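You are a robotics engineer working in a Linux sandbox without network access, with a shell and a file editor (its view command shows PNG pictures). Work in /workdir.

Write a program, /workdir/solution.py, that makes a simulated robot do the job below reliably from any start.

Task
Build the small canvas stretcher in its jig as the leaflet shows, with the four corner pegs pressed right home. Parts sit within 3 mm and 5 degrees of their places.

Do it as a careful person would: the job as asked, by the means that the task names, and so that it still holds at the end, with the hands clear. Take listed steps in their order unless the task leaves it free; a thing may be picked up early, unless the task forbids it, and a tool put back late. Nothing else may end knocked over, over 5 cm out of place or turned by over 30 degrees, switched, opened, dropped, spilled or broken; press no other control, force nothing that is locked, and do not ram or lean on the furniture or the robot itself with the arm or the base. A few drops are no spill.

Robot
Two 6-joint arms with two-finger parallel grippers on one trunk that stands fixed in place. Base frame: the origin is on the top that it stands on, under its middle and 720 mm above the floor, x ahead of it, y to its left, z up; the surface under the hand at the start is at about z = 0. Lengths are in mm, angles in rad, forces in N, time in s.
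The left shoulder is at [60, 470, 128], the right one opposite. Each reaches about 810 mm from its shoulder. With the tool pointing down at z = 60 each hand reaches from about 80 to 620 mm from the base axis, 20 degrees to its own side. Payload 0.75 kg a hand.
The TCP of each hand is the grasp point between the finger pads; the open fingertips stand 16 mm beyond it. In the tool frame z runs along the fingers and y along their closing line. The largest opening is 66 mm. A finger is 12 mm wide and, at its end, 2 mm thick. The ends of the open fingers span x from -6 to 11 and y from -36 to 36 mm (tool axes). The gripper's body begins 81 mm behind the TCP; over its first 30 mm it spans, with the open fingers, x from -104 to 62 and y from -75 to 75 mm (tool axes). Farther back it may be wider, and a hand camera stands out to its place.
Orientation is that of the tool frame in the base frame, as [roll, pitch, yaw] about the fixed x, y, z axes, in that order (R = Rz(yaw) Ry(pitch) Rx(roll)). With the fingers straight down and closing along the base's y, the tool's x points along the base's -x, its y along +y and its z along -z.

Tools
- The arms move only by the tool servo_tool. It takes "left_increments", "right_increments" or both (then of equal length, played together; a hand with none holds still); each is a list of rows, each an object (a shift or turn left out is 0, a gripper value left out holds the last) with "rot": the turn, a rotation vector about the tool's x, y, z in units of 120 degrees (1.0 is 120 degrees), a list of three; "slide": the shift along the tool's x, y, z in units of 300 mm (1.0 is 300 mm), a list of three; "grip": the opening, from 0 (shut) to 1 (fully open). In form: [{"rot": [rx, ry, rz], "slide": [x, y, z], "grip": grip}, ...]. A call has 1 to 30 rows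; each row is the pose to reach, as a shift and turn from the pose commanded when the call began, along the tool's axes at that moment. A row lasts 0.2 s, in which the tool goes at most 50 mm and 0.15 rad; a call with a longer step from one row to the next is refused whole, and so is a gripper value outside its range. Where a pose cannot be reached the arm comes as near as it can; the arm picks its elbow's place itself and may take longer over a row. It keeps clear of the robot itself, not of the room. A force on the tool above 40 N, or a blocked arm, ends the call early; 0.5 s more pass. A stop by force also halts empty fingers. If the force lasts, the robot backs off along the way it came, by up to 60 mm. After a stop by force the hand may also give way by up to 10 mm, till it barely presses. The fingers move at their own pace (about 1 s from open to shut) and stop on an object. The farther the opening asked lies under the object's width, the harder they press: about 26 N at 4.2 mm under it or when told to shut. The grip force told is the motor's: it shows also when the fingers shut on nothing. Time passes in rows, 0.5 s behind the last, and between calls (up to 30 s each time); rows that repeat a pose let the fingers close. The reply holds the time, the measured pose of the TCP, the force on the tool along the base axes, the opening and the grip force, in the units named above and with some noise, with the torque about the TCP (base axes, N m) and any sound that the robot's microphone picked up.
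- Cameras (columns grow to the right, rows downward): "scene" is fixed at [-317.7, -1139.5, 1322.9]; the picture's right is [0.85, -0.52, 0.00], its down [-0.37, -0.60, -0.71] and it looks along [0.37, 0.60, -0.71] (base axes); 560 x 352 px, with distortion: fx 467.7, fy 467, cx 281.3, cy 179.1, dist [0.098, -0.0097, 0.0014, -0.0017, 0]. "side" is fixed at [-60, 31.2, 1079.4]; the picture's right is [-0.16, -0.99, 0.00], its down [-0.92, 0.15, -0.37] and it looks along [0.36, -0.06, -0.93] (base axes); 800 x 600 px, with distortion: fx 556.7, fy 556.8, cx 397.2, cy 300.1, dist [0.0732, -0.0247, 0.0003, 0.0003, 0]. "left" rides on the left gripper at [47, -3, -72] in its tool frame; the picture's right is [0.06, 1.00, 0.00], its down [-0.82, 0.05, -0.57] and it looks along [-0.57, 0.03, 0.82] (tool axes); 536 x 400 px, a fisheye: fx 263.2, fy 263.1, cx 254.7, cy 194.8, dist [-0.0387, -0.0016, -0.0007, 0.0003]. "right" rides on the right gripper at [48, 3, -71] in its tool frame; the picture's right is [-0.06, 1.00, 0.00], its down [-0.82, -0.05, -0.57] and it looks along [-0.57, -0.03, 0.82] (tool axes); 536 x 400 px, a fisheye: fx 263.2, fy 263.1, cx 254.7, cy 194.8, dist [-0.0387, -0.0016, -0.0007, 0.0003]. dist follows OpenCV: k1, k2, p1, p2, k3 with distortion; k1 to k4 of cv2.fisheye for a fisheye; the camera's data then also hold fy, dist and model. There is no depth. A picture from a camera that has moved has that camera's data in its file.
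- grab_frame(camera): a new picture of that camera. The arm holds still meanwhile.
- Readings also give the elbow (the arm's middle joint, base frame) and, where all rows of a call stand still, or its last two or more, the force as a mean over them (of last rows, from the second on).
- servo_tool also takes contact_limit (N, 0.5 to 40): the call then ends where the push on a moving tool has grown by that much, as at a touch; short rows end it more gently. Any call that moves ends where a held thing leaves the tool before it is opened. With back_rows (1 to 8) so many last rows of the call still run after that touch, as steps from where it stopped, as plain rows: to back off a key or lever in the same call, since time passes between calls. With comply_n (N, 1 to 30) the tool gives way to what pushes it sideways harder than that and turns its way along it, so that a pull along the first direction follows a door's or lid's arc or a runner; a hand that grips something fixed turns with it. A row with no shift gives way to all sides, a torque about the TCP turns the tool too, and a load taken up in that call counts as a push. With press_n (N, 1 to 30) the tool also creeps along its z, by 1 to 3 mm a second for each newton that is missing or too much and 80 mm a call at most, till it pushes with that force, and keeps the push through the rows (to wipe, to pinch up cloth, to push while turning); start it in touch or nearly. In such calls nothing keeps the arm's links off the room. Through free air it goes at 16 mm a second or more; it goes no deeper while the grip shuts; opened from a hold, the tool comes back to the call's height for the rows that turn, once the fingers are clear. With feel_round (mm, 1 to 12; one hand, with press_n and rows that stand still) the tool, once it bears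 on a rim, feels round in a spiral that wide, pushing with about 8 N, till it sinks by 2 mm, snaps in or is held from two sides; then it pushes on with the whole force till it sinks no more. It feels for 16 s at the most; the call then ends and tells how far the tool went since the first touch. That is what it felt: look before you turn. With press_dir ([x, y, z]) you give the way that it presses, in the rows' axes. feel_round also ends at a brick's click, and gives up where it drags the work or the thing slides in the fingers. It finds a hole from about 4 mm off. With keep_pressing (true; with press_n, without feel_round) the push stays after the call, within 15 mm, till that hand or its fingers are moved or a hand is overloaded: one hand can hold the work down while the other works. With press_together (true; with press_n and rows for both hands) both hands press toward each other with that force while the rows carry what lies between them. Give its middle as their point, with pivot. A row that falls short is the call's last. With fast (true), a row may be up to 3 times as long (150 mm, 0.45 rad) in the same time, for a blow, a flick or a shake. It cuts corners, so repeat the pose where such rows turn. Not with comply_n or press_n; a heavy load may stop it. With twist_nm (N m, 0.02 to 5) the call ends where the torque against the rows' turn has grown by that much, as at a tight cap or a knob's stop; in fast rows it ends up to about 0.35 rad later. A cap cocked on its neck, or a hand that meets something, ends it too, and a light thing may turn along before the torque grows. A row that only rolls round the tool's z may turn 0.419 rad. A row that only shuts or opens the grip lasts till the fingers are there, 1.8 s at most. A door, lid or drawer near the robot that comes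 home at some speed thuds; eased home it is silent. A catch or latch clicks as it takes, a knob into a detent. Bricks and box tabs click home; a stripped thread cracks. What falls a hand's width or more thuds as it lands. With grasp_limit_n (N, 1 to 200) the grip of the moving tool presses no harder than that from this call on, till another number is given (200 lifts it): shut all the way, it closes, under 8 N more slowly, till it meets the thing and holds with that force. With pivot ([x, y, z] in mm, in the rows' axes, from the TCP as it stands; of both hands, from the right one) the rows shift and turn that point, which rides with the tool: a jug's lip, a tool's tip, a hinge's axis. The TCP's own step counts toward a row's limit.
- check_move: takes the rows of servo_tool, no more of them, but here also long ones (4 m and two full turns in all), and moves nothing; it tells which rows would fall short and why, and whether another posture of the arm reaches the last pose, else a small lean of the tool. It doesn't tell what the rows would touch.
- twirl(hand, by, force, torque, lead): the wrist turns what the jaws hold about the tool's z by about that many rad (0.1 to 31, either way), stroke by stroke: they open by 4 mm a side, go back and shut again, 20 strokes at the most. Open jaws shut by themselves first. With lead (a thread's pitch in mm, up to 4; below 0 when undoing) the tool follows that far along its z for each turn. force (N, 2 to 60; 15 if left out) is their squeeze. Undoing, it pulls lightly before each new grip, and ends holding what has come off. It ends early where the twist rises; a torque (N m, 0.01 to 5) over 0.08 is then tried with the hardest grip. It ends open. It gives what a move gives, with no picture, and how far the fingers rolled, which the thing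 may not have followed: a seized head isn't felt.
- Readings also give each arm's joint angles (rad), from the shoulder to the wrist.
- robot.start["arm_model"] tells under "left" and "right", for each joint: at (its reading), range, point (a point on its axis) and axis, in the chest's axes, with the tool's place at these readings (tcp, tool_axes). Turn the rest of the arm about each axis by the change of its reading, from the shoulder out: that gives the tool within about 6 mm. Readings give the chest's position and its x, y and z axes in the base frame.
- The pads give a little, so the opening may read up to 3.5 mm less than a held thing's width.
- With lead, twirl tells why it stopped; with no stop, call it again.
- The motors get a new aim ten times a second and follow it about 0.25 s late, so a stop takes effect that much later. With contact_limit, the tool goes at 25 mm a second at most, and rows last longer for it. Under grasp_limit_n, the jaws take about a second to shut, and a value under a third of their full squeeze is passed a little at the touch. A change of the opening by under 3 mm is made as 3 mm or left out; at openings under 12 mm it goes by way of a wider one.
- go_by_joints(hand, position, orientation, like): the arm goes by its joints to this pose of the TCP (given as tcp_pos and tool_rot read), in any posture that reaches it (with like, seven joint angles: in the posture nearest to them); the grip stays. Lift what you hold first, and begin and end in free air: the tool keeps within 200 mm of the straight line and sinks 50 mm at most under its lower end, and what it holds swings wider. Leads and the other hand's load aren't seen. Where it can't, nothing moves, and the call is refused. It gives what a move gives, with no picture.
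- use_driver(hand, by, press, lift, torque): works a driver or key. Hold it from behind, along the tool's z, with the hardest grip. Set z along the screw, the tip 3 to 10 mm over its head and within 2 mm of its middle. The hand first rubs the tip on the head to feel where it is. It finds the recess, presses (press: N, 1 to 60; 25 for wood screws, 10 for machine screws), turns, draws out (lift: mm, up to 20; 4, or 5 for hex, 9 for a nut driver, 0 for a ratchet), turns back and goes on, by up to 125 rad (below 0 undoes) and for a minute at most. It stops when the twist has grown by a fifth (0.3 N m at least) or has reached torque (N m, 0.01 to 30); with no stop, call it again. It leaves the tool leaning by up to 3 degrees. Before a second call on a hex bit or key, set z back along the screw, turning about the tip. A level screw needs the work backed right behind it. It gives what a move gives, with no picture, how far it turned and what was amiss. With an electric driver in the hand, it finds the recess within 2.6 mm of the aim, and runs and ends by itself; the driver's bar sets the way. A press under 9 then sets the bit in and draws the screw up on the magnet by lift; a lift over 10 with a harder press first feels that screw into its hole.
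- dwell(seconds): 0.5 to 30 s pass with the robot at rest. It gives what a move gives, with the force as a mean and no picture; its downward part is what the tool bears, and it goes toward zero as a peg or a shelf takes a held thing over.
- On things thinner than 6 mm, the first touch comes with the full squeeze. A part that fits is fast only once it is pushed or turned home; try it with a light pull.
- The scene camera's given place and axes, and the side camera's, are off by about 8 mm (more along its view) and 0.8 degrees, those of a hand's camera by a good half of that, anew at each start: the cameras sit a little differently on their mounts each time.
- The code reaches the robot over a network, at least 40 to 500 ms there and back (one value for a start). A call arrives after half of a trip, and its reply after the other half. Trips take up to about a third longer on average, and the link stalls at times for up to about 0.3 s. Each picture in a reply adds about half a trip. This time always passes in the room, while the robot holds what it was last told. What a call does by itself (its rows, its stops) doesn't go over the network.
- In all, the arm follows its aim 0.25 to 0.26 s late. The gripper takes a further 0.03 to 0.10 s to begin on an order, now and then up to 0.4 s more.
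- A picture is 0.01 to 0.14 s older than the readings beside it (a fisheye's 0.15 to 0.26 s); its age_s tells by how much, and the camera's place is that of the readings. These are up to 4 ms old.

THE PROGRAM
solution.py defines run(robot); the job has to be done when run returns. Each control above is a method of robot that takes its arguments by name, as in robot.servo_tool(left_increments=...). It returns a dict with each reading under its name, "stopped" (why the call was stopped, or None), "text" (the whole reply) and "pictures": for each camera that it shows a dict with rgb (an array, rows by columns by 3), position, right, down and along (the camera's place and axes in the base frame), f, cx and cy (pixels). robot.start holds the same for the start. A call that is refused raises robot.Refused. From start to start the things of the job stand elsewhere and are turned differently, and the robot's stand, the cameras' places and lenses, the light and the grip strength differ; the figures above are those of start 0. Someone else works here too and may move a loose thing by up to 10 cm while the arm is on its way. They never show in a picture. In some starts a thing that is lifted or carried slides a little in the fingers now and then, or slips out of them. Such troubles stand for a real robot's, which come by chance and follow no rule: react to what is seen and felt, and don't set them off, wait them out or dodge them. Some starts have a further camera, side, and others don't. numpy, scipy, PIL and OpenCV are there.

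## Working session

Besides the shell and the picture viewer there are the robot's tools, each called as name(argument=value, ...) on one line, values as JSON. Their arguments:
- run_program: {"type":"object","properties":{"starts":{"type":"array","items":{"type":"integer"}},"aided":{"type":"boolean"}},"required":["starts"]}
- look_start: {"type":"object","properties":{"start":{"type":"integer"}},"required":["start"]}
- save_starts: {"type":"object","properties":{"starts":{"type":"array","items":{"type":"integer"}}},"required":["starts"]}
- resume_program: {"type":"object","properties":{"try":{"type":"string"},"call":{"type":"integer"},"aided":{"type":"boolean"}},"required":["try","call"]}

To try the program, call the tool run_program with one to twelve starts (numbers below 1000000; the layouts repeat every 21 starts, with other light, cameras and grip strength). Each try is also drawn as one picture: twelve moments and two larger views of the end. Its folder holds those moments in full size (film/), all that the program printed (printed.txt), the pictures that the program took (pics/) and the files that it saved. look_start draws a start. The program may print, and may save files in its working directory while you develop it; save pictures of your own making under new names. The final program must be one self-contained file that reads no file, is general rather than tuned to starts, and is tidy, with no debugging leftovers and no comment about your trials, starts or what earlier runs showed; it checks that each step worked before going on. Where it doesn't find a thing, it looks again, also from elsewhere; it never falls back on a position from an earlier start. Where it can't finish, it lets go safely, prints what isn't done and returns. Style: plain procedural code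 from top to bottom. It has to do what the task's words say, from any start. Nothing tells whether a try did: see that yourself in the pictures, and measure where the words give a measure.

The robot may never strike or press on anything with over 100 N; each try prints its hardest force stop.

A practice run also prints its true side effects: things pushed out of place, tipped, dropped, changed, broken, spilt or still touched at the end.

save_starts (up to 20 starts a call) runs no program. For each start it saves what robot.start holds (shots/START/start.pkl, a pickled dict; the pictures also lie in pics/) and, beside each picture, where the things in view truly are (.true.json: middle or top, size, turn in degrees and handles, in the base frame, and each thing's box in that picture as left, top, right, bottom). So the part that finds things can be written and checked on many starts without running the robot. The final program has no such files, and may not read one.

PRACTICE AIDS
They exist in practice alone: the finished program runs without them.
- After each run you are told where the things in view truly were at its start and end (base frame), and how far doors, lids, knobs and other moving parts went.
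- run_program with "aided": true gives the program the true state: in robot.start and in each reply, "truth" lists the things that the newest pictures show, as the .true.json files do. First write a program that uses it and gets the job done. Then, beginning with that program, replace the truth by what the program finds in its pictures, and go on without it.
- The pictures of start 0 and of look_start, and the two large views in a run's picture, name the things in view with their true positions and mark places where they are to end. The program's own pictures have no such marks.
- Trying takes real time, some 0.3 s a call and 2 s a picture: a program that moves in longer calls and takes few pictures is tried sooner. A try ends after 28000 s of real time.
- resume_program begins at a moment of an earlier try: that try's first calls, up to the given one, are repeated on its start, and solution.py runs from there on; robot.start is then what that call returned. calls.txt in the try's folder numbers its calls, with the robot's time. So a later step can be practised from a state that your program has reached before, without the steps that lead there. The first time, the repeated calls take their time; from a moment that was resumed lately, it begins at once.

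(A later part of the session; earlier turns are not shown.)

```bash
cd /workdir; cat src/g_plan.py
```

```text
# ---------------------------------------------------------------- keeping clear

# The hand as convex solids in tool axes: the fingers with the gap between them; boxes for rail, wrist and both cameras.
FINGER_PLANES = unit(np.array([(1, 0, 0.364), (-1, 0, 0.364), (0, 1, 0.436), (0, -1, 0.436),
                               (1, 0, 0), (-1, 0, 0), (0, 1, 0), (0, -1, 0), (0, 0, 1), (0, 0, -1)]))
BODY_BOXES = np.array([[(-28, -75, -105), (26, 75, -81)], [(-44, -44, -235), (44, 44, -105)],
                       [(-110, -36, -146), (-40, 36, -100)], [(36, -14, -88), (60, 14, -66)]])
BODY_CORNERS = np.array([(x, y, z) for low, high in BODY_BOXES for x in (low[0], high[0]) for y in (low[1], high[1])
                         for z in (low[2], high[2])])
HAND_CORNERS = np.r_[BODY_CORNERS[:8], BODY_CORNERS[16:], [(0, 0, 16), (0, -60, -30), (0, 60, -30)]]
BODY_MARGIN = 6.0
HOVER = 55.0
PAD = np.array([2.5, 0, 12])


def grid_points(xs, ys, zs):
    return np.stack(np.meshgrid(xs, ys, zs), -1).reshape(-1, 3).astype(float)


def column(middle, radius, z0, z1):
    """Points on the side and the top of an upright cylinder."""
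    rings = [(radius, z) for z in np.arange(z1, z0, -12)] + [(r, z1) for r in np.arange(radius, 0, -14)]
    return np.array([(middle[0] + r * np.cos(a), middle[1] + r * np.sin(a), z) for r, z in rings
                     for a in np.linspace(0, 2 * np.pi, int(r / 2) + 2)])


def room_points(jig, leaflet):
    """Points on what stands round the work: the leaflet, the wall and its sill, the paint pots, the robot itself."""
    stand = np.r_[grid_points([0], np.linspace(-215, 215, 36), np.arange(0, 275, 9)),
                  grid_points(np.arange(0, 200, 12), (-215, 215), np.arange(0, 275, 12))]
    stand += np.outer(stand[:, 2], (LEAFLET_SLOPE, 0, 0))
    along = np.arange(-700, 700, 20)
    fixtures = [grid_points([WALL], along, np.arange(0, 500, 20)), grid_points(np.arange(295, WALL, 20), along, [250, 275, 300, 325]),
                grid_points(np.arange(-110, 300, 14), np.arange(588, 760, 14), [40, 60, 80]),
                column((-87, 541), 24, 0, 58), column((-7, 541), 24, 0, 58)]
    found = [carry(leaflet, stand), carry(jig, np.concatenate(fixtures)),
             column((0, 0), 52, 0, 55), column((0, 0), 29, 55, 200), column((-30, 0), 45, 200, 500)]
    for shoulder in SHOULDER.values():
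        found += [column(shoulder, 108, 0, 72), column(shoulder, 68, 72, 170)]
    return np.concatenate(found)


def skin_points(kind):
    """Points on a part's edges and all over its upward faces."""
    found = [KIT[kind]["points"][::2]]
    for corners, _, z1, _ in KIT[kind]["prisms"]:
        low, high = np.min(corners, 0), np.max(corners, 0)
        found.append(grid_points(np.arange(low[0] + 3, high[0], 7), np.arange(low[1] + 3, high[1], 7), [z1]))
    if kind == "peg":
        found += [KIT[kind]["points"][::4] * (1, 1, share) for share in (0.2, 0.6)]
    found = np.concatenate(found)
    return found[distance_to(dict(kind=kind, pose=np.eye(4)), found) < 0.5]


SKIN = {kind: skin_points(kind) for kind in KIT}


def obstacles(scene, without=None):
    return np.concatenate([scene["room"]] + [carry(thing["pose"], SKIN[thing["kind"]])
                                            for thing in scene["things"] if thing is not without])


def box_gap(points, low, high):
    return np.maximum(low - points, points - high).max(1).min(initial=99)


def clearance(T, opening, cloud, load=None):
    """The least room round the hand at this pose, and round its load (kind, pose in the tool), among a cloud of points."""
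    near = carry(inverse(T), cloud[(np.abs(cloud - carry(T, (0, 0, -70))) < 230).all(1)])
    half = opening / 2 + 1.9
    offsets = (FINGER_PLANES * [(7.5, 0, 16), (-2.5, 0, 16), (0, half, 16), (0, -half, 16), (32, 0, 0), (-34, 0, 0),
                                (0, half + 28, 0), (0, -half - 28, 0), (0, 0, 14), (0, 0, -81)]).sum(1)
    room = (near @ FINGER_PLANES.T - offsets).max(1).min(initial=99)
    body = min(carry(T, BODY_CORNERS)[:, 2].min(), *[box_gap(near, low, high) for low, high in BODY_BOXES])
    room = min(room, body - BODY_MARGIN)
    if load is not None:
        points = KIT[load[0]]["points"]
        room = min(room, box_gap(carry(inverse(load[1]), near), points.min(0), points.max(0)), carry(T @ load[1], points[::8])[:, 2].min())
    return room


def raised(T, height):
    return pose((0, 0, height)) @ T


def in_range(arm, q):
    return ((q - arm["offset"] > JOINT_RANGE[0]) & (q - arm["offset"] < JOINT_RANGE[1])).all(-1)


def strain(arm, T):
    """How awkward a tool pose (or each of many) is for an arm; endless where it is out of reach."""
    q = joints_for(arm["hand"], T)
    _, _, elbow, roll, pitch, spin = np.abs(np.moveaxis(q - arm["offset"], -1, 0))
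    cost = 4 * np.maximum(0, 0.8 - elbow) + 3 * np.maximum(0, 0.6 - pitch) + 0.3 * roll + 0.05 * spin + np.maximum(0, spin - 2.6)
    return np.where(in_range(arm, q), cost, np.inf)


def above(scene, arm, T, height, least=HOVER):
    """The tool pose this high over T, or as high as the arm reaches and has room."""
    cloud = obstacles(scene, arm["load"])
    while height > least and (strain(arm, raised(T, height)) == np.inf or clearance(raised(T, height), arm["opening"], cloud) < 12):
        height -= 5
    return raised(T, max(height, least))


def widest(scene, T, least):
    """How far the fingers have room to open at this pose."""
    cloud = obstacles(scene)
    return next((opening for opening in np.arange(FULL_OPENING, least, -8) if clearance(T, opening, cloud) > 10), least)


def robot_allows(robot, arm, path):
    """Whether the robot's own check lets the tool go along these true joints."""
    path = np.array(path)[np.unique(np.linspace(0, len(path) - 1, 30).astype(int))]
    reply = robot.check_move(**{arm["hand"] + "_increments": rows_for(arm, aim_for(arm, path))})
    return "fall short" not in reply["text"]


def robot_reaches(robot, arm, T):
    """Whether the robot's own check lets the tool come down to this pose, with some millimetres to spare."""
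    inward, centreward = (np.r_[7 * unit(spot - T[:2, 3]), -2] for spot in (SHOULDER[arm["hand"]][:2], (0, 0)))
    poses = np.array([raised(T, HOVER)] + [pose(shift) @ T for shift in (-inward, centreward, inward)])
    ends = joints_for(arm["hand"], poses)
    path = np.r_[np.linspace(joints_now(arm), ends[0], 12)[1:], ends[1:]]
    text = robot.check_move(**{arm["hand"] + "_increments": rows_for(arm, aim_for(arm, path))})["text"]
    short = re.search(r"fall short: rows? ([\d, ]+)", text)
    LOG("CHECK", text[:130]) if short else None
    return not short or ("no clear posture" not in text and int(short[1].split(",")[0]) < 10)


def apart(a, b):
    """About how many millimetres the hand sweeps between two sets of joints."""
    return np.linalg.norm((a - b) * (600, 600, 450, 180, 260, 150), axis=-1)


def plan_way(arm, start, end, opening, cloud, load=None):
    """Ways of the joints from start to end that keep the hand and its load clear.

    The straight one comes first; others are found by growing random trees of routes from both ends till they meet.
    """
    def room_at(q):
        T = tool_pose(arm["hand"], q)
        return min(clearance(T, opening, cloud, load), carry(T, (0, 0, 16))[2])

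    def is_clear(a, b):
        gone = 0
        while gone < apart(a, b):
            q = a + (b - a) * gone / apart(a, b)
            room, need = room_at(q), min(32 if load else 20, *(least + 0.05 * apart(q, [start, end])))
            if room < need:
                return False
            gone += max(room - need / 2, 4)
        return True

    least, chance = [min(0.7 * room, room - 1) for room in (room_at(start), room_at(end))], np.random.default_rng(0)
    if is_clear(start, end):
        yield np.linspace(start, end, 40)
    trees = [[start]], [[end]]
    for side in (0, 1) * 1500:
        aim = start + chance.uniform() * (end - start) + chance.normal(0, chance.uniform(0.3, 1.5), 6) * (0.25, 0.3, 0.3, 0.1, 0.25, 0.6)
        route, other = (tree[apart(aim, [route[-1] for route in tree]).argmin()] for tree in (trees[side], trees[1 - side]))
        step = route[-1] + (aim - route[-1]) * min(1, chance.uniform(20, 200) / apart(aim, route[-1]))
        if in_range(arm, step) and is_clear(route[-1], step):
            trees[side].append(route + [step])
            if is_clear(step, other[-1]):
                route, path = (route + [step] + other[::-1])[::1 - 2 * side], [start]
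                while len(route) > 1:
                    route = route[next((k for k in range(len(route) - 1, 1, -1) if is_clear(route[0], route[k])), 1):]
                    path += list(np.linspace(path[-1], route[0], int(apart(path[-1], route[0]) / 20) + 2)[1:])
                yield path
                trees = [[start]], [[end]]


# ---------------------------------------------------------------- choosing how to move a part

NAME = dict(long="long bar", short="short bar", cross="cross bar", peg="corner peg", brace="brace")
EASY = 3.5


def places_in_jig(kind):
    """Where the leaflet wants the parts of a kind, in the jig's axes."""
    corners = [(a, b) for a in (1, -1) for b in (1, -1)]
    return dict(long=[flat(105 * a, 0, 12, np.pi / 2) for a in (1, -1)], short=[flat(0, 135 * b, 12) for b in (1, -1)],
                cross=[flat(0, 0, 12)], peg=[flat(105 * a, 135 * b, 30) for a, b in corners],
                brace=[flat(75 * a, 105 * b, 30, np.arctan2(b, a) - np.pi / 2) for a, b in corners])[kind]


def alike(kind, T):
    """All poses that put a part of this kind in the same place as T does."""
    spins = np.arange(0, 360, dict(peg=20 if abs(T[2, 2]) > 0.7 else 360, brace=360).get(kind, 180)) * DEG
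    ends = (0, np.pi) if kind == "peg" else (0,)
    return [T @ pose(axes=about_z(spin) @ about_y(end)) for spin in spins for end in ends]


def grasp_at(point, width, tip, heading, lean, roll=0):
    """(cost, tool pose, width) for fingers that straddle a point, their lowest corner at height tip; angles in degrees."""
    T = pose(axes=downward(heading * DEG, lean * DEG) @ turn((roll * DEG, 0, 0)))
    corners = carry(T, [(x, side * (width / 2 + 6), 16) for x in (7.5, -2.5) for side in (-1, 1)])
    T[:3, 3] = np.r_[point[:2] - carry(T, PAD)[:2], tip - corners[:, 2].min()]
    return abs(lean) / 30 + abs(roll) / 5, T, width


def grasps_for(thing, hemmed):
    """Ways to take a thing where it is: (cost, tool pose, its width between the fingers).

    The fingers may come askew at a peg that lies hemmed in: they turn it as they shut.
    """
    kind, T = thing["kind"], thing["pose"]
    if is_lying(thing):
        along, tip = np.arctan2(T[1, 2], T[0, 2]) / DEG, T[2, 3] - 4.5
        leans, skews = (0, 15, -15, 30, -30, -40, 45) + hemmed * (22, -22, 37, -35, 52), range(-60 * hemmed, 61 * hemmed + 1, 15)
        found = [(abs(shift) / 20 - abs(lean) / 40 + abs(skew) / 12, grasp_at(carry(T, (0, 0, shift)), 10, tip, along + flip + skew, lean, roll))
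                 for shift, flip, skew, lean, roll in itertools.product((0, -6, 6, -12, 12), (0, 180), skews, leans, (0, -14, 14))]
        found += [(0.5 + abs(shift) / 2, grasp_at(T[:3, 3] + shift * np.cross(UP, T[:3, 2]), 36, tip, along + flip, lean))
                  for shift, flip, lean in itertools.product((0, -4, 4), (90, 270), leans)]
    elif kind == "peg":
        found = [(0, grasp_at(T[:3, 3], 10, T[2, 3] + 5, heading, lean)) for heading in range(0, 360, 20) for lean in (0, 12, -12, 25, -25)]
    else:
        shifts = dict(long=(-26, 26, -42, 42), short=(0, -20, 20), cross=(0, -20, 20, -40, 40), brace=(0, -14, 14, -26, 26))[kind]
        found = [(abs(shift) / 30, grasp_at(np.array([shift, 0]), 2 * HALF[kind][1], 1 if roll else 3, flip, lean, roll))
                 for shift in shifts for flip in (0, 180) for lean in (0, 10, -10, 20, -20, 30, -30, 42, -42) for roll in (0, -10, 10)]
        found = [(extra, (cost, T @ tool, width)) for extra, (cost, tool, width) in found]
    return [(extra + cost, tool, width) for extra, (cost, tool, width) in found]


def grip_after(thing, tool, width):
    """A thing's pose in the tool once the fingers have shut on it, squared it and centred it."""
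    grip = inverse(tool) @ thing["pose"]
    across = grip[:3, 1]
    if thing["kind"] == "peg":
        across = grip[:3, 2] if width > 20 else unit((0, 1, 0) - grip[1, 2] * grip[:3, 2])
    grip = pose(PAD, turn(np.cross(across, (0, np.sign(across[1]), 0)))) @ pose(-PAD) @ grip
    return pose((0, -grip[1, 3], 0)) @ grip


def span_of(thing, tool, width):
    """What the open fingers have to straddle: more than its width where they come askew at a lying peg."""
    return width + 30 * abs(tool[:3, 1] @ thing["pose"][:3, 2]) * (is_lying(thing) and width < 20)


def opening_for(T, width, cloud):
    """The widest useful opening for coming down to this pose or leaving it, and the room that is left; or None."""
    for gap in (9, 6, 4, 2.5) if clearance(T, width + 5, cloud) > 1.9 else ():
        room = min(gap, *[clearance(raised(T, height), width + 2 * gap, cloud) for height in (0, 12, 30, 60)])
        if room > min(gap, 4) - 0.6:
            return width + 2 * gap, room
    return None


def reach_cost(arm, T):
    """The cost of coming down to tool poses: their strain, and more near the robot or where the like has failed before."""
    corners = HAND_CORNERS @ np.swapaxes(T[..., :3, :3], -1, -2) + T[..., None, :3, 3]
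    base = np.hypot(np.linalg.norm(corners[..., :2] - SHOULDER[arm["hand"]][:2], axis=-1), np.maximum(corners[..., 2] - 40, 0))
    tight = np.maximum(150 - base, 75 - np.linalg.norm(corners[..., :2], axis=-1)).max(-1)
    cost = strain(arm, T) + 0.3 * strain(arm, raised(T, HOVER)) + np.where(tight < 42, np.maximum(tight, 0) / 10, np.inf)
    for failed, penalty in arm["failed"]:
        cost = cost + np.where(np.abs((T - failed) * (70, 70, 70, 1)).max((-1, -2)) < 10, penalty, 0)
    return cost


def planner_for(thing, arms, cloud, hemmed=False):
    """A function that gives the best move of a thing to one of some goals, with the tool no steeper than told; or None."""
    holder = [arm for arm in arms if arm["load"] is thing]
    if holder:
        arms, grasps = holder, [(0, thing["pose"] @ inverse(holder[0]["grip"]), holder[0]["width"])]
        pick_costs, room = np.zeros((1, 1)), {0: (holder[0]["width"], 9)}
    else:
        grasps, room = grasps_for(thing, hemmed), {}
        pick_costs = np.array([reach_cost(arm, np.array([tool for _, tool, _ in grasps])) for arm in arms]) + [cost for cost, _, _ in grasps]
    hands = np.array([inverse(grip_after(thing, tool, width)) for _, tool, width in grasps])
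    usable = np.isfinite(pick_costs)

    def best(goals, steepest):
        ends, moves = np.array([T for goal in goals for T in alike(thing["kind"], goal)]), []
        side, number, end = np.nonzero(usable[..., None] & (hands[:, :3, 2] @ ends[:, 2, :3].T < -np.cos(steepest)))
        puts, costs = ends[end] @ hands[number], pick_costs[side, number]
        for k, arm in enumerate(arms):
            costs[side == k] += reach_cost(arm, puts[side == k])
        costs += 0.6 * np.maximum(-puts[:, 0, 0], 0) * (thing["kind"] != "peg")  # pale wood is hard to see against the leaflet
        tried = 0
        for k in np.argsort(costs)[:np.isfinite(costs).sum()]:
            _, pick, width = grasps[number[k]]
            if number[k] not in room:
                room[number[k]] = opening_for(pick, span_of(thing, pick, width), cloud)
                usable[:, number[k]] &= bool(room[number[k]])
            if room[number[k]]:
                (opening, gap), leaving, tried = room[number[k]], opening_for(puts[k], width, cloud), tried + 1
                if leaving:
                    moves.append(dict(thing=thing, arm=arms[side[k]], pick=pick, put=puts[k], goal=ends[end[k]], width=width, opening=opening,
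                                      leaving=leaving[0], cost=costs[k] + 0.3 * (12 - min(gap, 6) - min(leaving[1], 6))))
                if len(moves) == 3 or tried == 60:
                    break
        return cheapest(moves)

    return best


def cheapest(moves):
    return min((move for move in moves if move), key=lambda move: move["cost"], default=None)


def open_places(scene, kind):
    places = [scene["things"][0]["pose"] @ place for place in places_in_jig(kind)]
    taken = [thing["pose"][:3, 3] for thing in scene["things"] if thing["kind"] == kind and thing.get("seated")]
    return [place for place in places if all(np.linalg.norm(place[:3, 3] - spot) > 10 for spot in taken)]


def lies_in(thing, place):
    """Whether a part is down in this place of the jig; a peg may still stand proud."""
    off = min((step_of(inverse(T) @ thing["pose"]) for T in alike(thing["kind"], place)), key=lambda step: np.linalg.norm(step[3:]))
    if thing["kind"] == "peg":
        return np.linalg.norm(off[:2]) < 3.5 and abs(off[2]) < 14 and np.linalg.norm(off[3:5]) < 12 * DEG
    return np.linalg.norm(off[:2]) < 6 and abs(off[2]) < 2.7 and np.abs(off[3:] / (4, 1.6 * 150 / HALF[thing["kind"]][0], 4)).max() < DEG


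def stopovers(scene, thing, cloud, lying):
    """Free places (cost, pose) where a part can wait for a new grasp, on the table or the cross bar; the best first."""
    kind, jig = thing["kind"], scene["things"][0]["pose"]
    spots = grid_points(np.arange(60, 600, 40), jig[1, 3] + np.arange(-480, 481, 40), [0])
    if kind != "peg":
        poses = [flat(*spot, yaw) for spot in spots for yaw in np.arange(0, 360 if kind == "brace" else 180, 45) * DEG]
    elif lying:
        poses = [lying_peg(x, y, np.arctan2(y - 470 * np.sign(y), x - 60)) for x, y, _ in spots]
    else:
        poses = [flat(x, y, 18) for x, y, _ in spots]
    near = cKDTree(np.r_[cloud[cloud[:, 2] < 70, :2], carry(thing["pose"], SKIN[kind])[:, :2]])
    outlines = np.array([carry(T, KIT[kind]["points"][::12]) for T in poses])
    gaps = near.query(outlines[..., :2], distance_upper_bound=70)[0].min(1)
    gaps[~on_table(jig, outlines - (0, 30, 0)).all(1)] = 0
    found = [(max(0, 70 - gap) / 40, T) for gap, T in zip(gaps, poses) if gap > 22]
    if not open_places(scene, "cross") and not lying:
        tops = dict(peg=[flat(x, 0, 48) for x in (-100, -60, -20, 20)], brace=[flat(-20, 0, 30, yaw) for yaw in (0, np.pi)])
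        found += [(0.3, jig @ T) for T in tops.get(kind, []) if distance_to(dict(kind=kind, pose=raised(jig @ T, 4)), cloud).min() > 3]
    aims = np.array([thing["pose"][:2, 3]] if lying else [place[:2, 3] for place in open_places(scene, kind)])
    return sorted(((cost + np.linalg.norm(aims - T[:2, 3], axis=1).min() / 400, T) for cost, T in found), key=lambda item: item[0])


def best_move(scene, thing, cloud, stops):
    """The first move of the best way to seat a thing with so many stopovers at most, and the cost of all of it; or None."""
    plan, places = planner_for(thing, scene["arms"], cloud, stops > 1), open_places(scene, thing["kind"])
    direct = plan([place for place in places if lies_in(thing, place)] or places, (26 if thing["kind"] == "peg" else 43) * DEG)
    moves = [dict(direct, seating=True)] if direct else []
    if stops and not (direct and direct["cost"] < EASY):
        staged = ((cost, plan([T], 63 * DEG)) for cost, T in stopovers(scene, thing, cloud, stops > 1 and thing["kind"] == "peg"))
        for cost, move in itertools.islice((pair for pair in staged if pair[1]), 25):
            onward = best_move(scene, dict(kind=thing["kind"], pose=move["goal"]), cloud, stops - 1)
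            if onward:
                moves.append(dict(move, seating=False, cost=move["cost"] + cost + 1 + onward["cost"]))
            if len(moves) >= (1 if stops > 1 else 8):
                break
    return cheapest(moves)


def forget(scene, thing):
    """Strike a thing off the list of what is known; it will be looked for."""
    scene["things"] = [other for other in scene["things"] if other is not thing]
    scene["lost"].append(thing)


def move_aside(scene, hemmed):
    """A move that takes a loose neighbour of one of these parts to a stopover; or None."""
    for other in scene["things"]:
        if (not other.get("seated") and other["kind"] != "block"
                and any(other is not thing and distance_to(other, hull_points(thing)).min() < 30 for thing in hemmed)):
            cloud = obstacles(scene, other)
            plan = planner_for(other, scene["arms"], cloud)
            move = next(filter(None, (plan([T], 63 * DEG) for _, T in stopovers(scene, other, cloud, True))), None)
            if move:
                return dict(move, seating=False)
    return None


def next_move(scene, kind):
    """The next move for this kind of part: into the jig if that can be done well, else to where it can be taken anew.

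    A part in the hand comes first, then one that lies on the jig.
    """
    held = [arm["load"] for arm in scene["arms"] if arm["load"]]
    if held and held[0]["kind"] != kind:
        raise Setback(f"the {NAME[held[0]['kind']]} is not needed yet")
    loose = [thing for thing in scene["things"] if thing["kind"] == kind and not thing.get("seated")]
    on_jig = [thing for thing in loose if distance_to(scene["things"][0], hull_points(thing) * (1, 1, 0)).min() < 0.5]
    for things, stops in itertools.product([held] if held else [on_jig, loose], (0, 1, 2)):
        move = cheapest(best_move(scene, thing, obstacles(scene, thing), stops) for thing in things)
        if move and (stops or move["cost"] < EASY):
            return move
    move = None if held else move_aside(scene, loose)
    if move:
        return move
    for thing in [] if held else loose:
        forget(scene, thing)
    raise Setback(f"no way was found to take a {NAME[kind]}" if loose else f"a {NAME[kind]} was not found")
```

```bash
cd /workdir; cat src/h_look.py src/i_pick.py
```

```text
# ---------------------------------------------------------------- moving about and looking

SURE = 0.6


def over_table(arm, swing, radius, z, spin=0.0, lean=0.0):
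    """A tool pose at this radius from the arm's shoulder, swung (degrees) from straight ahead toward the other arm."""
    inward = -DEG if arm["hand"] == "left" else DEG
    place = SHOULDER[arm["hand"]] * (1, 1, 0) + about_z(swing * inward) @ (radius, 0, z)
    return pose(place, downward((swing + spin) * inward, lean * DEG))


def load_of(arm):
    return (arm["load"]["kind"], arm["grip"]) if arm["load"] else None


def is_holding(arm):
    return arm["width"] - 4 < arm["opening"] < arm["width"] + 2.5


def check_hold(arm):
    if not is_holding(arm):
        raise Setback("the part is not in the fingers")


def make_room(robot, scene, arm):
    for other in scene["arms"]:
        if other is not arm and not other["parked"]:
            park(robot, scene, other)


def travel(robot, scene, arm, T, opening=None):
    """Take the hand through free air to this pose, after parking the other one."""
    make_room(robot, scene, arm)
    arm["parked"] = False
    cross_over(robot, scene, arm, T, opening)


def cross_over(robot, scene, arm, T, opening):
    cloud, widest = obstacles(scene, arm["load"]), max(arm["opening"], opening or 0)
    for path in itertools.islice(plan_way(arm, joints_now(arm), joints_for(arm["hand"], T), widest, cloud, load_of(arm)), 8):
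        if robot_allows(robot, arm, path):
            follow(robot, arm, path, 0.7 if arm["load"] else 0.85, opening)
            return
    raise Setback(f"no clear way for the {arm['hand']} arm")


def park(robot, scene, arm):
    cross_over(robot, scene, arm, over_table(arm, 0, 270, 240), None)
    arm["parked"] = True


def take_view(robot, arm):
    view = make_view(robot.grab_frame(camera=arm["hand"])["pictures"][arm["hand"]])
    view.update(read=arm["read"], opening=arm["opening"])
    return place_view(arm, view)


def place_view(arm, view):
    """Give a view its camera's pose, as far as the arm is known by now."""
    mark_room(view, arm["mount"], view["opening"])
    view.update(camera=tool_pose(arm["hand"], view["read"] + arm["offset"]) @ arm["mount"],
                spread=camera_spread(arm, view["read"], arm["doubt"]))
    return view


def get_bearings(robot, scene, arm):
    """Find where the arm's camera sits, where the jig is, and how far off the arm's joints read."""
    for swing, radius, spin in ((58, 400, 0), (45, 400, 10), (70, 380, -10), (58, 330, 0), (50, 410, 60), (66, 400, -60)):
        travel(robot, scene, arm, over_table(arm, swing, radius, 250, spin, -10), 28)
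        narrow = take_view(robot, arm)
        set_fingers(robot, arm, FULL_OPENING)
        view = take_view(robot, arm)
        arm["mount"] = fit_mount(arm["drawn_mount"], [narrow, view])
        found = search_jig(place_view(arm, view), view["camera"])
        if found:
            break
    else:
        raise Setback("the jig was not found")
    note_sight(arm, view, found[1], found[0], found[2])
    jig = dict(kind="jig", pose=calibrate([arm], found[0]), seated=True)
    side = 1 if arm["hand"] == "left" else -1
    for x, y, z, heading, lean in ((50, 110, 125, -147, 0), (-115, 20, 125, 23, 0), (-15, 20, 115, -60, 22)):
        T = pose(carry(jig["pose"], (x, y * side, z)), downward(heading * side * DEG, lean * DEG))
        while strain(arm, T) > 1.5:
            T[:2, 3] += 15 * unit(SHOULDER[arm["hand"]][:2] - T[:2, 3])
        travel(robot, scene, arm, T)
        settle(robot, arm, T)
        view = take_view(robot, arm)
        camera, _, shares, weight = fit_view(view, view["camera"], view["spread"], [jig], {0: None}, (12, 12, 8, 5, 3, 2))
        LOG("bearing", arm["hand"], shares, view=view)
        if shares[0][1] > 0.7:
            note_sight(arm, view, camera, jig["pose"], weight)
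            jig["pose"] = calibrate([arm], jig["pose"])
    return jig


def survey_views(robot, scene, arm, jig, round_number):
    """Pictures of an arm's side of the table; each later round takes them from somewhere else."""
    chance, views, cloud = np.random.default_rng(round_number), [], obstacles(scene)
    far = jig[0, 3] + 80
    stands = [(58, 390, 250, 0, -12), (95, 220, 250, 0, -15), (42, 290, 240, 0, -15), (5, 250, 250, 0, -15), (22, far, 230, 0, -10)]
    for stand in stands:
        for _ in range(30):
            T = over_table(arm, *(stand + min(round_number, 1) * chance.uniform((-14, -50, -70, -60, -5), (14, 70, 0, 60, 15))))
            if strain(arm, T) < 2 and clearance(T, FULL_OPENING, cloud) > 30:
                travel(robot, scene, arm, T, FULL_OPENING)
                views.append(take_view(robot, arm))
                break
    return views


def set_up(robot, scene):
    """Learn both arms, the jig and the room, and find the parts."""
    arms, views = scene["arms"], []
    for arm in arms[::-1]:
        jig = get_bearings(robot, scene, arm)
        scene["room"] = room_points(jig["pose"], jig["pose"] @ pose((LEAFLET_GAP, 40, 0)))
        views += [(arm, view) for view in survey_views(robot, scene, arm, jig["pose"], 0)]
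    jig["pose"] = calibrate(arms, jig["pose"])
    views = [place_view(arm, view) for arm, view in views]
    leaflet = find_leaflet(views, jig["pose"])
    for view in views:
        blank_leaflet(view, leaflet)
    things = [jig] + find_timber(views, [jig], [14])
    things += standing_pegs(views, things, [])
    scene.update(things=things + lying_pegs(views, things, [0], []), leaflet=leaflet, room=room_points(jig["pose"], leaflet))
    LOG("found", [(t["kind"], t["pose"][:3, 3].round()) for t in scene["things"]], leaflet, [a["offset"] / DEG for a in arms])


def close_views(robot, scene, spot):
    """Two pictures of a spot from near it, by the arm that gets there best."""
    chance, cloud, views = np.random.default_rng(len(scene["lost"]) + 100 * scene["rounds"]), obstacles(scene), []
    stands = [pose((*spot[:2], 10), downward(*chance.uniform((-np.pi, -0.3), (np.pi, 0.75)))) @ pose((0, 0, -150)) for _ in range(150)]
    stands = np.array([T for T in stands if clearance(T, FULL_OPENING, cloud) > 25]).reshape(-1, 4, 4)
    arm = min(scene["arms"], key=lambda arm: np.minimum(reach_cost(arm, stands), 3).sum())
    for T in stands[reach_cost(arm, stands) < 2.5][:2]:
        travel(robot, scene, arm, T, FULL_OPENING)
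        views.append(take_view(robot, arm))
    return views


def anchor(view, fixed):
    """Put right the camera's pose in a view that shows the jig."""
    camera, _, shares, weight = fit_view(view, view["camera"], view["spread"], fixed, dict.fromkeys(range(len(fixed))), (10, 6, 3, 2))
    if shares[0][0] > 60 and shares[0][1] > 0.6:
        view.update(camera=camera, spread=np.linalg.inv(np.linalg.inv(view["spread"]) + weight) + np.diag(CAMERA_PLAY ** 2))


def likely_spots(scene, lost):
    """Guesses (score, thing) at where a part may be that was let go: right under where it was, or in a seat near that."""
    kind, (x, y, _), heights = lost["kind"], lost["pose"][:3, 3], height_map(scene["things"])
    guesses = [(0.8, dict(kind=kind, pose=raised(place, 4 * (kind == "peg")), perched=True))
               for place in open_places(scene, kind) if np.hypot(*(place[:2, 3] - (x, y))) < 40]
    if kind == "peg":
        return guesses + [(0.75, dict(kind=kind, pose=flat(x, y, max(height_at(heights, np.array([x, y])), 0) + 18)))]
    return guesses + [(0.75, come_to_rest(kind, x, y, yaw_of(lost["pose"]), heights))]


def take_stock(robot, scene):
    """Look over the table anew: forget what is no longer in its place, and find what is missing."""
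    things, jig = scene["things"], scene["things"][0]
    sought = {thing["kind"]: thing for thing in scene["lost"] if thing["kind"] in short_of(things) and thing["kind"] != "block"}
    views = [view for thing in sought.values() for view in close_views(robot, scene, thing["pose"][:3, 3])]
    views += [view for arm in scene["arms"] for view in survey_views(robot, scene, arm, jig["pose"], scene["rounds"])]
    for view in views:
        anchor(view, [thing for thing in things if thing.get("seated")])
        blank_leaflet(view, scene["leaflet"])
    for thing in things:
        if not thing.get("seated") and thing["kind"] != "peg" and best_views(thing, views) and judge(thing, things, views) < 0.55:
            for moved in things:
                if moved is thing or (moved["kind"] == "peg" and distance_to(thing, moved["pose"][:3, 3]) < 8):
                    forget(scene, moved)
    before = len(scene["things"])
    scene["things"] += accept([guess for thing in sought.values() for guess in likely_spots(scene, thing)], views, scene["things"])
    scene["things"] += find_timber(views, scene["things"], [14, 28, 42])
    scene["things"] += standing_pegs(views, scene["things"], scene["lost"])
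    scene["things"] += lying_pegs(views, scene["things"], [0, 12, 30], scene["lost"])
    LOG("stock", [(t["kind"], t["pose"][:3, 3].round()) for t in sought.values()], "->", [(t["kind"], t["pose"][:3, 3].round()) for t in scene["things"][before:]])
    scene["rounds"] = scene["rounds"] + 1 if short_of(scene["things"]) else 0


def grip_spread(arm, grip):
    """The covariance of a load's pose: it may have shifted along the fingers' faces and swung between them."""
    own = (1.5, 0.5, 0.7, 0.01, 0.015, 0.01) if arm["load"]["kind"] == "peg" else (3, 0.7, 2, 0.025, 0.06, 0.025)
    axes = block_diag(grip[:3, :3], grip[:3, :3])
    return axes.T @ np.diag(own) ** 2 @ axes


def sureness(thing, shares, trusted=False):
    """One figure for how well a thing fits a picture, lengthwise and crosswise; the glossy pegs are let off lightly.

    A trusted thing of which little can be seen has the benefit of the doubt; any other must show itself.
    """
    count, share, crosswise = shares
    sure = share + 0.15 if thing["kind"] == "peg" else min(share, crosswise + 0.15)
    return (count * sure + 4 * 0.8) / (count + 4) if trusted else sure * (count >= 5)


def observe(scene, arm, view, thing, spread, reaches, trusted=False):
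    """Fit a thing, loose or in the hand, with the jig and what is seated in it as landmarks, and say how surely.

    If the picture bears them out, puts right the thing's pose and the hand's.
    """
    if thing is arm["load"]:
        thing["pose"] = view["camera"] @ inverse(arm["mount"]) @ arm["grip"]
    things, spreads = [thing] + neighbours(scene["things"], thing), {0: spread}
    for number, other in enumerate(things):
        if number and other.get("seated"):
            spreads[number] = None if other["kind"] == "jig" else resting_spread(other, 0.4, 0.003)
        elif number and distance_to(other, thing["pose"][:3, 3]) < 70:
            spreads[number] = resting_spread(other, 3, 0.03)
    camera, poses, shares, _ = fit_view(view, view["camera"], view["spread"], things, spreads, reaches, 0 if thing is arm["load"] else None)
    LOG("observe", thing["kind"], " ".join("%s:%d/%.2f/%.2f" % (things[n]["kind"][:2], *s) for n, s in shares.items() if s[0] > 20 or n == 0), "cam", step_of(inverse(view["camera"]) @ camera) * D6, "thing", step_of(inverse(thing["pose"]) @ poses[0]) * D6, view=view)
    sure = sureness(thing, shares[0], trusted or thing is arm["load"])
    if is_lying(thing) and thing is not arm["load"]:
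        sure, in_sight, poses[0] = match_peg(view, camera, thing, things[1:], reaches[0] * 0.7)
        LOG("match", sure, in_sight, step_of(inverse(thing["pose"]) @ poses[0]) * D6)
        if in_sight < 0.25:
            return SURE * trusted
    if sure >= SURE:
        tool = camera @ inverse(arm["mount"])
        arm["local"] = joints_for(arm["hand"], tool) - view["read"] - arm["offset"]
        for number in spreads:
            if things[number].get("seated"):
                things[number]["seen"] = poses[number]
            elif not number or sureness(things[number], shares[number]) >= SURE:
                things[number]["pose"] = poses[number]
        if thing is arm["load"]:
            arm["grip"] = inverse(tool) @ thing["pose"]
    return sure


def search_grip(scene, arm, view):
    """The load's pose in the tool that fits the picture best, of many ways it may have slid and swung; the old one in doubt."""
    thing, tool, fits = arm["load"], tool_now(arm), []
    axis = np.eye(3)[2 if thing["kind"] == "peg" else 0]
    for swing, slide in itertools.product((0, 8, -8, 16, -16, 26, -26, 38, -38, 52, -52, 68, -68, 85, -85), (0, 7, -7, 16, -16)):
        grip = pose(PAD, about_y(swing * DEG)) @ pose(-PAD) @ arm["taken"] @ pose(slide * axis)
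        things = [dict(thing, pose=tool @ grip)] + neighbours(scene["things"], thing)
        _, poses, shares, _ = fit_view(view, tool @ arm["mount"], view["spread"], things, {0: grip_spread(arm, grip)}, (8, 5, 3, 2), 0)
        score = 0.5 + (sureness(thing, shares[0], True) - 0.5) * shares[0][0] / (shares[0][0] + 12)
        fits.append((score - 0.1 * bool(fits) - np.sqrt(abs(swing)) / 60 - abs(slide) / 120, inverse(tool) @ poses[0]))
    LOG("LOAD SEARCH", fits[0][0], max(fit[0] for fit in fits), step_of(inverse(arm["taken"]) @ max(fits, key=lambda fit: fit[0])[1]) * D6)
    return max(fits, key=lambda fit: fit[0])[1]


def look_at_load(robot, scene, arm):
    """See how the load sits in the fingers, even if it has slid or swung in them, and where the hand is."""
    check_hold(arm)
    view, thing = take_view(robot, arm), arm["load"]
    arm["grip"] = arm["taken"]
    if observe(scene, arm, view, thing, grip_spread(arm, arm["grip"]), (8, 5, 3, 2)) < 0.72:
        arm["grip"] = arm["taken"] = search_grip(scene, arm, view)
        if observe(scene, arm, view, thing, grip_spread(arm, arm["grip"]), (8, 5, 3, 2)) < SURE:
            raise Setback(f"the {NAME[thing['kind']]} is not seen in the fingers")


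def look_at_resting(robot, scene, arm, thing, doubt, trusted=False):
    """See that a thing rests within about so many millimetres of where it is thought to be, and put its pose right."""
    spread = resting_spread(thing, doubt, (0.03 if is_lying(thing) else 0.01) * doubt)
    if observe(scene, arm, take_view(robot, arm), thing, spread, (14, 10, 6, 3, 2), trusted) < SURE:
        forget(scene, thing)
        raise Setback(f"a {NAME[thing['kind']]} is not where it was")


# ---------------------------------------------------------------- taking a part and setting it down

def radius_of(arm):
    return np.linalg.norm(tool_now(arm)[:2, 3] - SHOULDER[arm["hand"]][:2])


def dip(robot, arm, depth):
    """Lower the tool by the shoulder alone: friction holds the other joints just as they are."""
    aims = np.tile(arm["aim"], (int(depth / 2) + 4, 1))
    aims[:, 1] = resting_aim(arm)[1] + DRAG[1] + np.minimum(np.arange(len(aims)) * 2, depth) / radius_of(arm)
    play(robot, arm, aims)


def load_miss(arm, goal):
    """How far the load is from a goal: its shift and turn along the base's axes."""
    T = tool_now(arm) @ arm["grip"]
    return np.r_[T[:3, 3] - goal[:3, 3], turn_of(T[:3, :3] @ goal[:3, :3].T)]


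def way_out(scene, arm, T):
    """The least level shift of the tool that takes its load from under the rim of the arm's base."""
    axis, load = SHOULDER[arm["hand"]][:2], dict(kind=arm["load"]["kind"], pose=T @ arm["grip"])
    cloud = obstacles(scene, arm["load"])
    cloud = cloud[np.linalg.norm(cloud[:, :2] - axis, axis=1) > 110]
    for length, heading in itertools.product(range(0, 70, 8), np.arange(24) * np.pi / 12):
        shift = about_z(heading) @ (length, 0, 0)
        if (np.linalg.norm((hull_points(load) + shift)[:, :2] - axis, axis=1).min() > 130
                and (not length or clearance(pose(shift) @ T, arm["opening"], cloud, load_of(arm)) > 3)):
            return shift
    return np.zeros(3)


def pick(robot, scene, move):
    """From over a part: look at it, come near and look again, take it and lift it."""
    thing, arm = move["thing"], move["arm"]
    relative = inverse(thing["pose"]) @ move["pick"]
    look_at_resting(robot, scene, arm, thing, 4)
    for _ in range(2):
        near = raised(thing["pose"] @ relative, 24)
        go_straight(robot, arm, near, 0.4, move["opening"])
        settle(robot, arm, near, 2)
        look_at_resting(robot, scene, arm, thing, 2, True)
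        target = thing["pose"] @ relative
        LOG("near", tool_now(arm)[:3, 3] - target[:3, 3])
        if np.linalg.norm(tool_now(arm)[:2, 3] - target[:2, 3]) < 3:
            break
    go_straight(robot, arm, target, 0.2)
    LOG("at grasp", tool_now(arm)[:3, 3] - target[:3, 3], arm["force"])
    depth = tool_now(arm)[2, 3] - target[2, 3] + 1.5 * is_lying(thing)  # round a lying peg the fingertips rest on the table
    if depth > 0.8:
        dip(robot, arm, depth)
    if tool_now(arm)[2, 3] > target[2, 3] + 4:
        raise Setback(f"the fingers do not get down round the {NAME[thing['kind']]}")
    arm.update(width=move["width"], mishaps=0)
    set_fingers(robot, arm, 0)
    LOG("closed", tool_now(arm)[:3, 3] - target[:3, 3], arm["force"], arm["opening"])
    check_hold(arm)
    arm["grip"] = arm["taken"] = grip_after(thing, tool_now(arm), move["width"])
    arm["load"] = thing
    shift = way_out(scene, arm, raised(target, 8))
    if shift.any():
        LOG("WAY OUT", shift)
        go_straight(robot, arm, raised(target, 8), 0.1)
        target = pose(shift) @ target
        go_straight(robot, arm, raised(target, 8), 0.15)
    go_straight(robot, arm, raised(target, 25), 0.15)
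    go_straight(robot, arm, above(scene, arm, target, 95))
    LOG("lifted", arm["force"], arm["opening"])
    look_at_load(robot, scene, arm)


def carry_over(robot, scene, arm, goal, entry):
    """Carry the load to high over its goal, and see that it can still be put there; gives the opening for letting go."""
    travel(robot, scene, arm, above(scene, arm, goal @ inverse(arm["grip"]), entry + 60))
    look_at_load(robot, scene, arm)
    put, cloud = goal @ inverse(arm["grip"]), obstacles(scene, arm["load"])
    if clearance(put, arm["width"] + 2, cloud) < 0 or strain(arm, put) == np.inf:
        raise Setback(f"the {NAME[arm['load']['kind']]} has shifted too far in the fingers")
    return (opening_for(put, arm["width"], cloud) or [arm["width"] + 5])[0]


def let_go(robot, scene, arm, opening):
    """Stop pushing, open the fingers and draw the hand up clear."""
    play(robot, arm, [resting_aim(arm)] * 2)
    set_fingers(robot, arm, opening)
    arm["load"] = None
    start = tool_now(arm)
    go_straight(robot, arm, raised(start, 25), 0.2)
    go_straight(robot, arm, raised(start, HOVER))
    set_fingers(robot, arm, widest(scene, tool_now(arm), opening))


def touch_down(robot, arm, goal):
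    """Lower the load until what is under it holds the hand up."""
    for _ in range(8):
        height = load_miss(arm, goal)[2]
        depth = np.clip(height + 4, 4, 14)
        dip(robot, arm, depth)
        LOG("set down", load_miss(arm, goal) * D6, arm["force"])
        if load_miss(arm, goal)[2] > height - depth + 2.5:
            break


def set_down(robot, scene, arm, goal):
    """Rest the load at a stopover."""
    thing = arm["load"]
    leaving = carry_over(robot, scene, arm, goal, 10)
    for height in (25, 9):
        go_straight(robot, arm, raised(goal, height) @ inverse(arm["grip"]), 0.3)
        settle(robot, arm, raised(goal, height) @ inverse(arm["grip"]))
        look_at_load(robot, scene, arm)
    touch_down(robot, arm, goal)
    thing.update(pose=pose(load_miss(arm, goal)[:3] * (1, 1, 0)) @ goal, perched=False)
    let_go(robot, scene, arm, leaving)
    look_at_resting(robot, scene, arm, thing, 3)


def lay_aside(robot, scene, arm):
    """Put the load on a free spot of the table by feel alone."""
    thing = arm["load"]
    cloud = obstacles(scene, thing)
    plan = planner_for(thing, [arm], cloud)
    spots = [T for lying in (True, False) for _, T in stopovers(scene, thing, cloud, lying)]
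    move = next(filter(None, (plan([T], 63 * DEG) for T in spots)), None)
    goal = move["goal"] if move else tool_now(arm) @ arm["grip"]
    if move:
        travel(robot, scene, arm, above(scene, arm, move["put"], 70))
        go_straight(robot, arm, raised(move["put"], 25), 0.2)
    touch_down(robot, arm, goal if move else raised(goal, -goal[2, 3]))
    thing["pose"] = tool_now(arm) @ arm["grip"]
    forget(scene, thing)
    let_go(robot, scene, arm, arm["width"] + 12)
```

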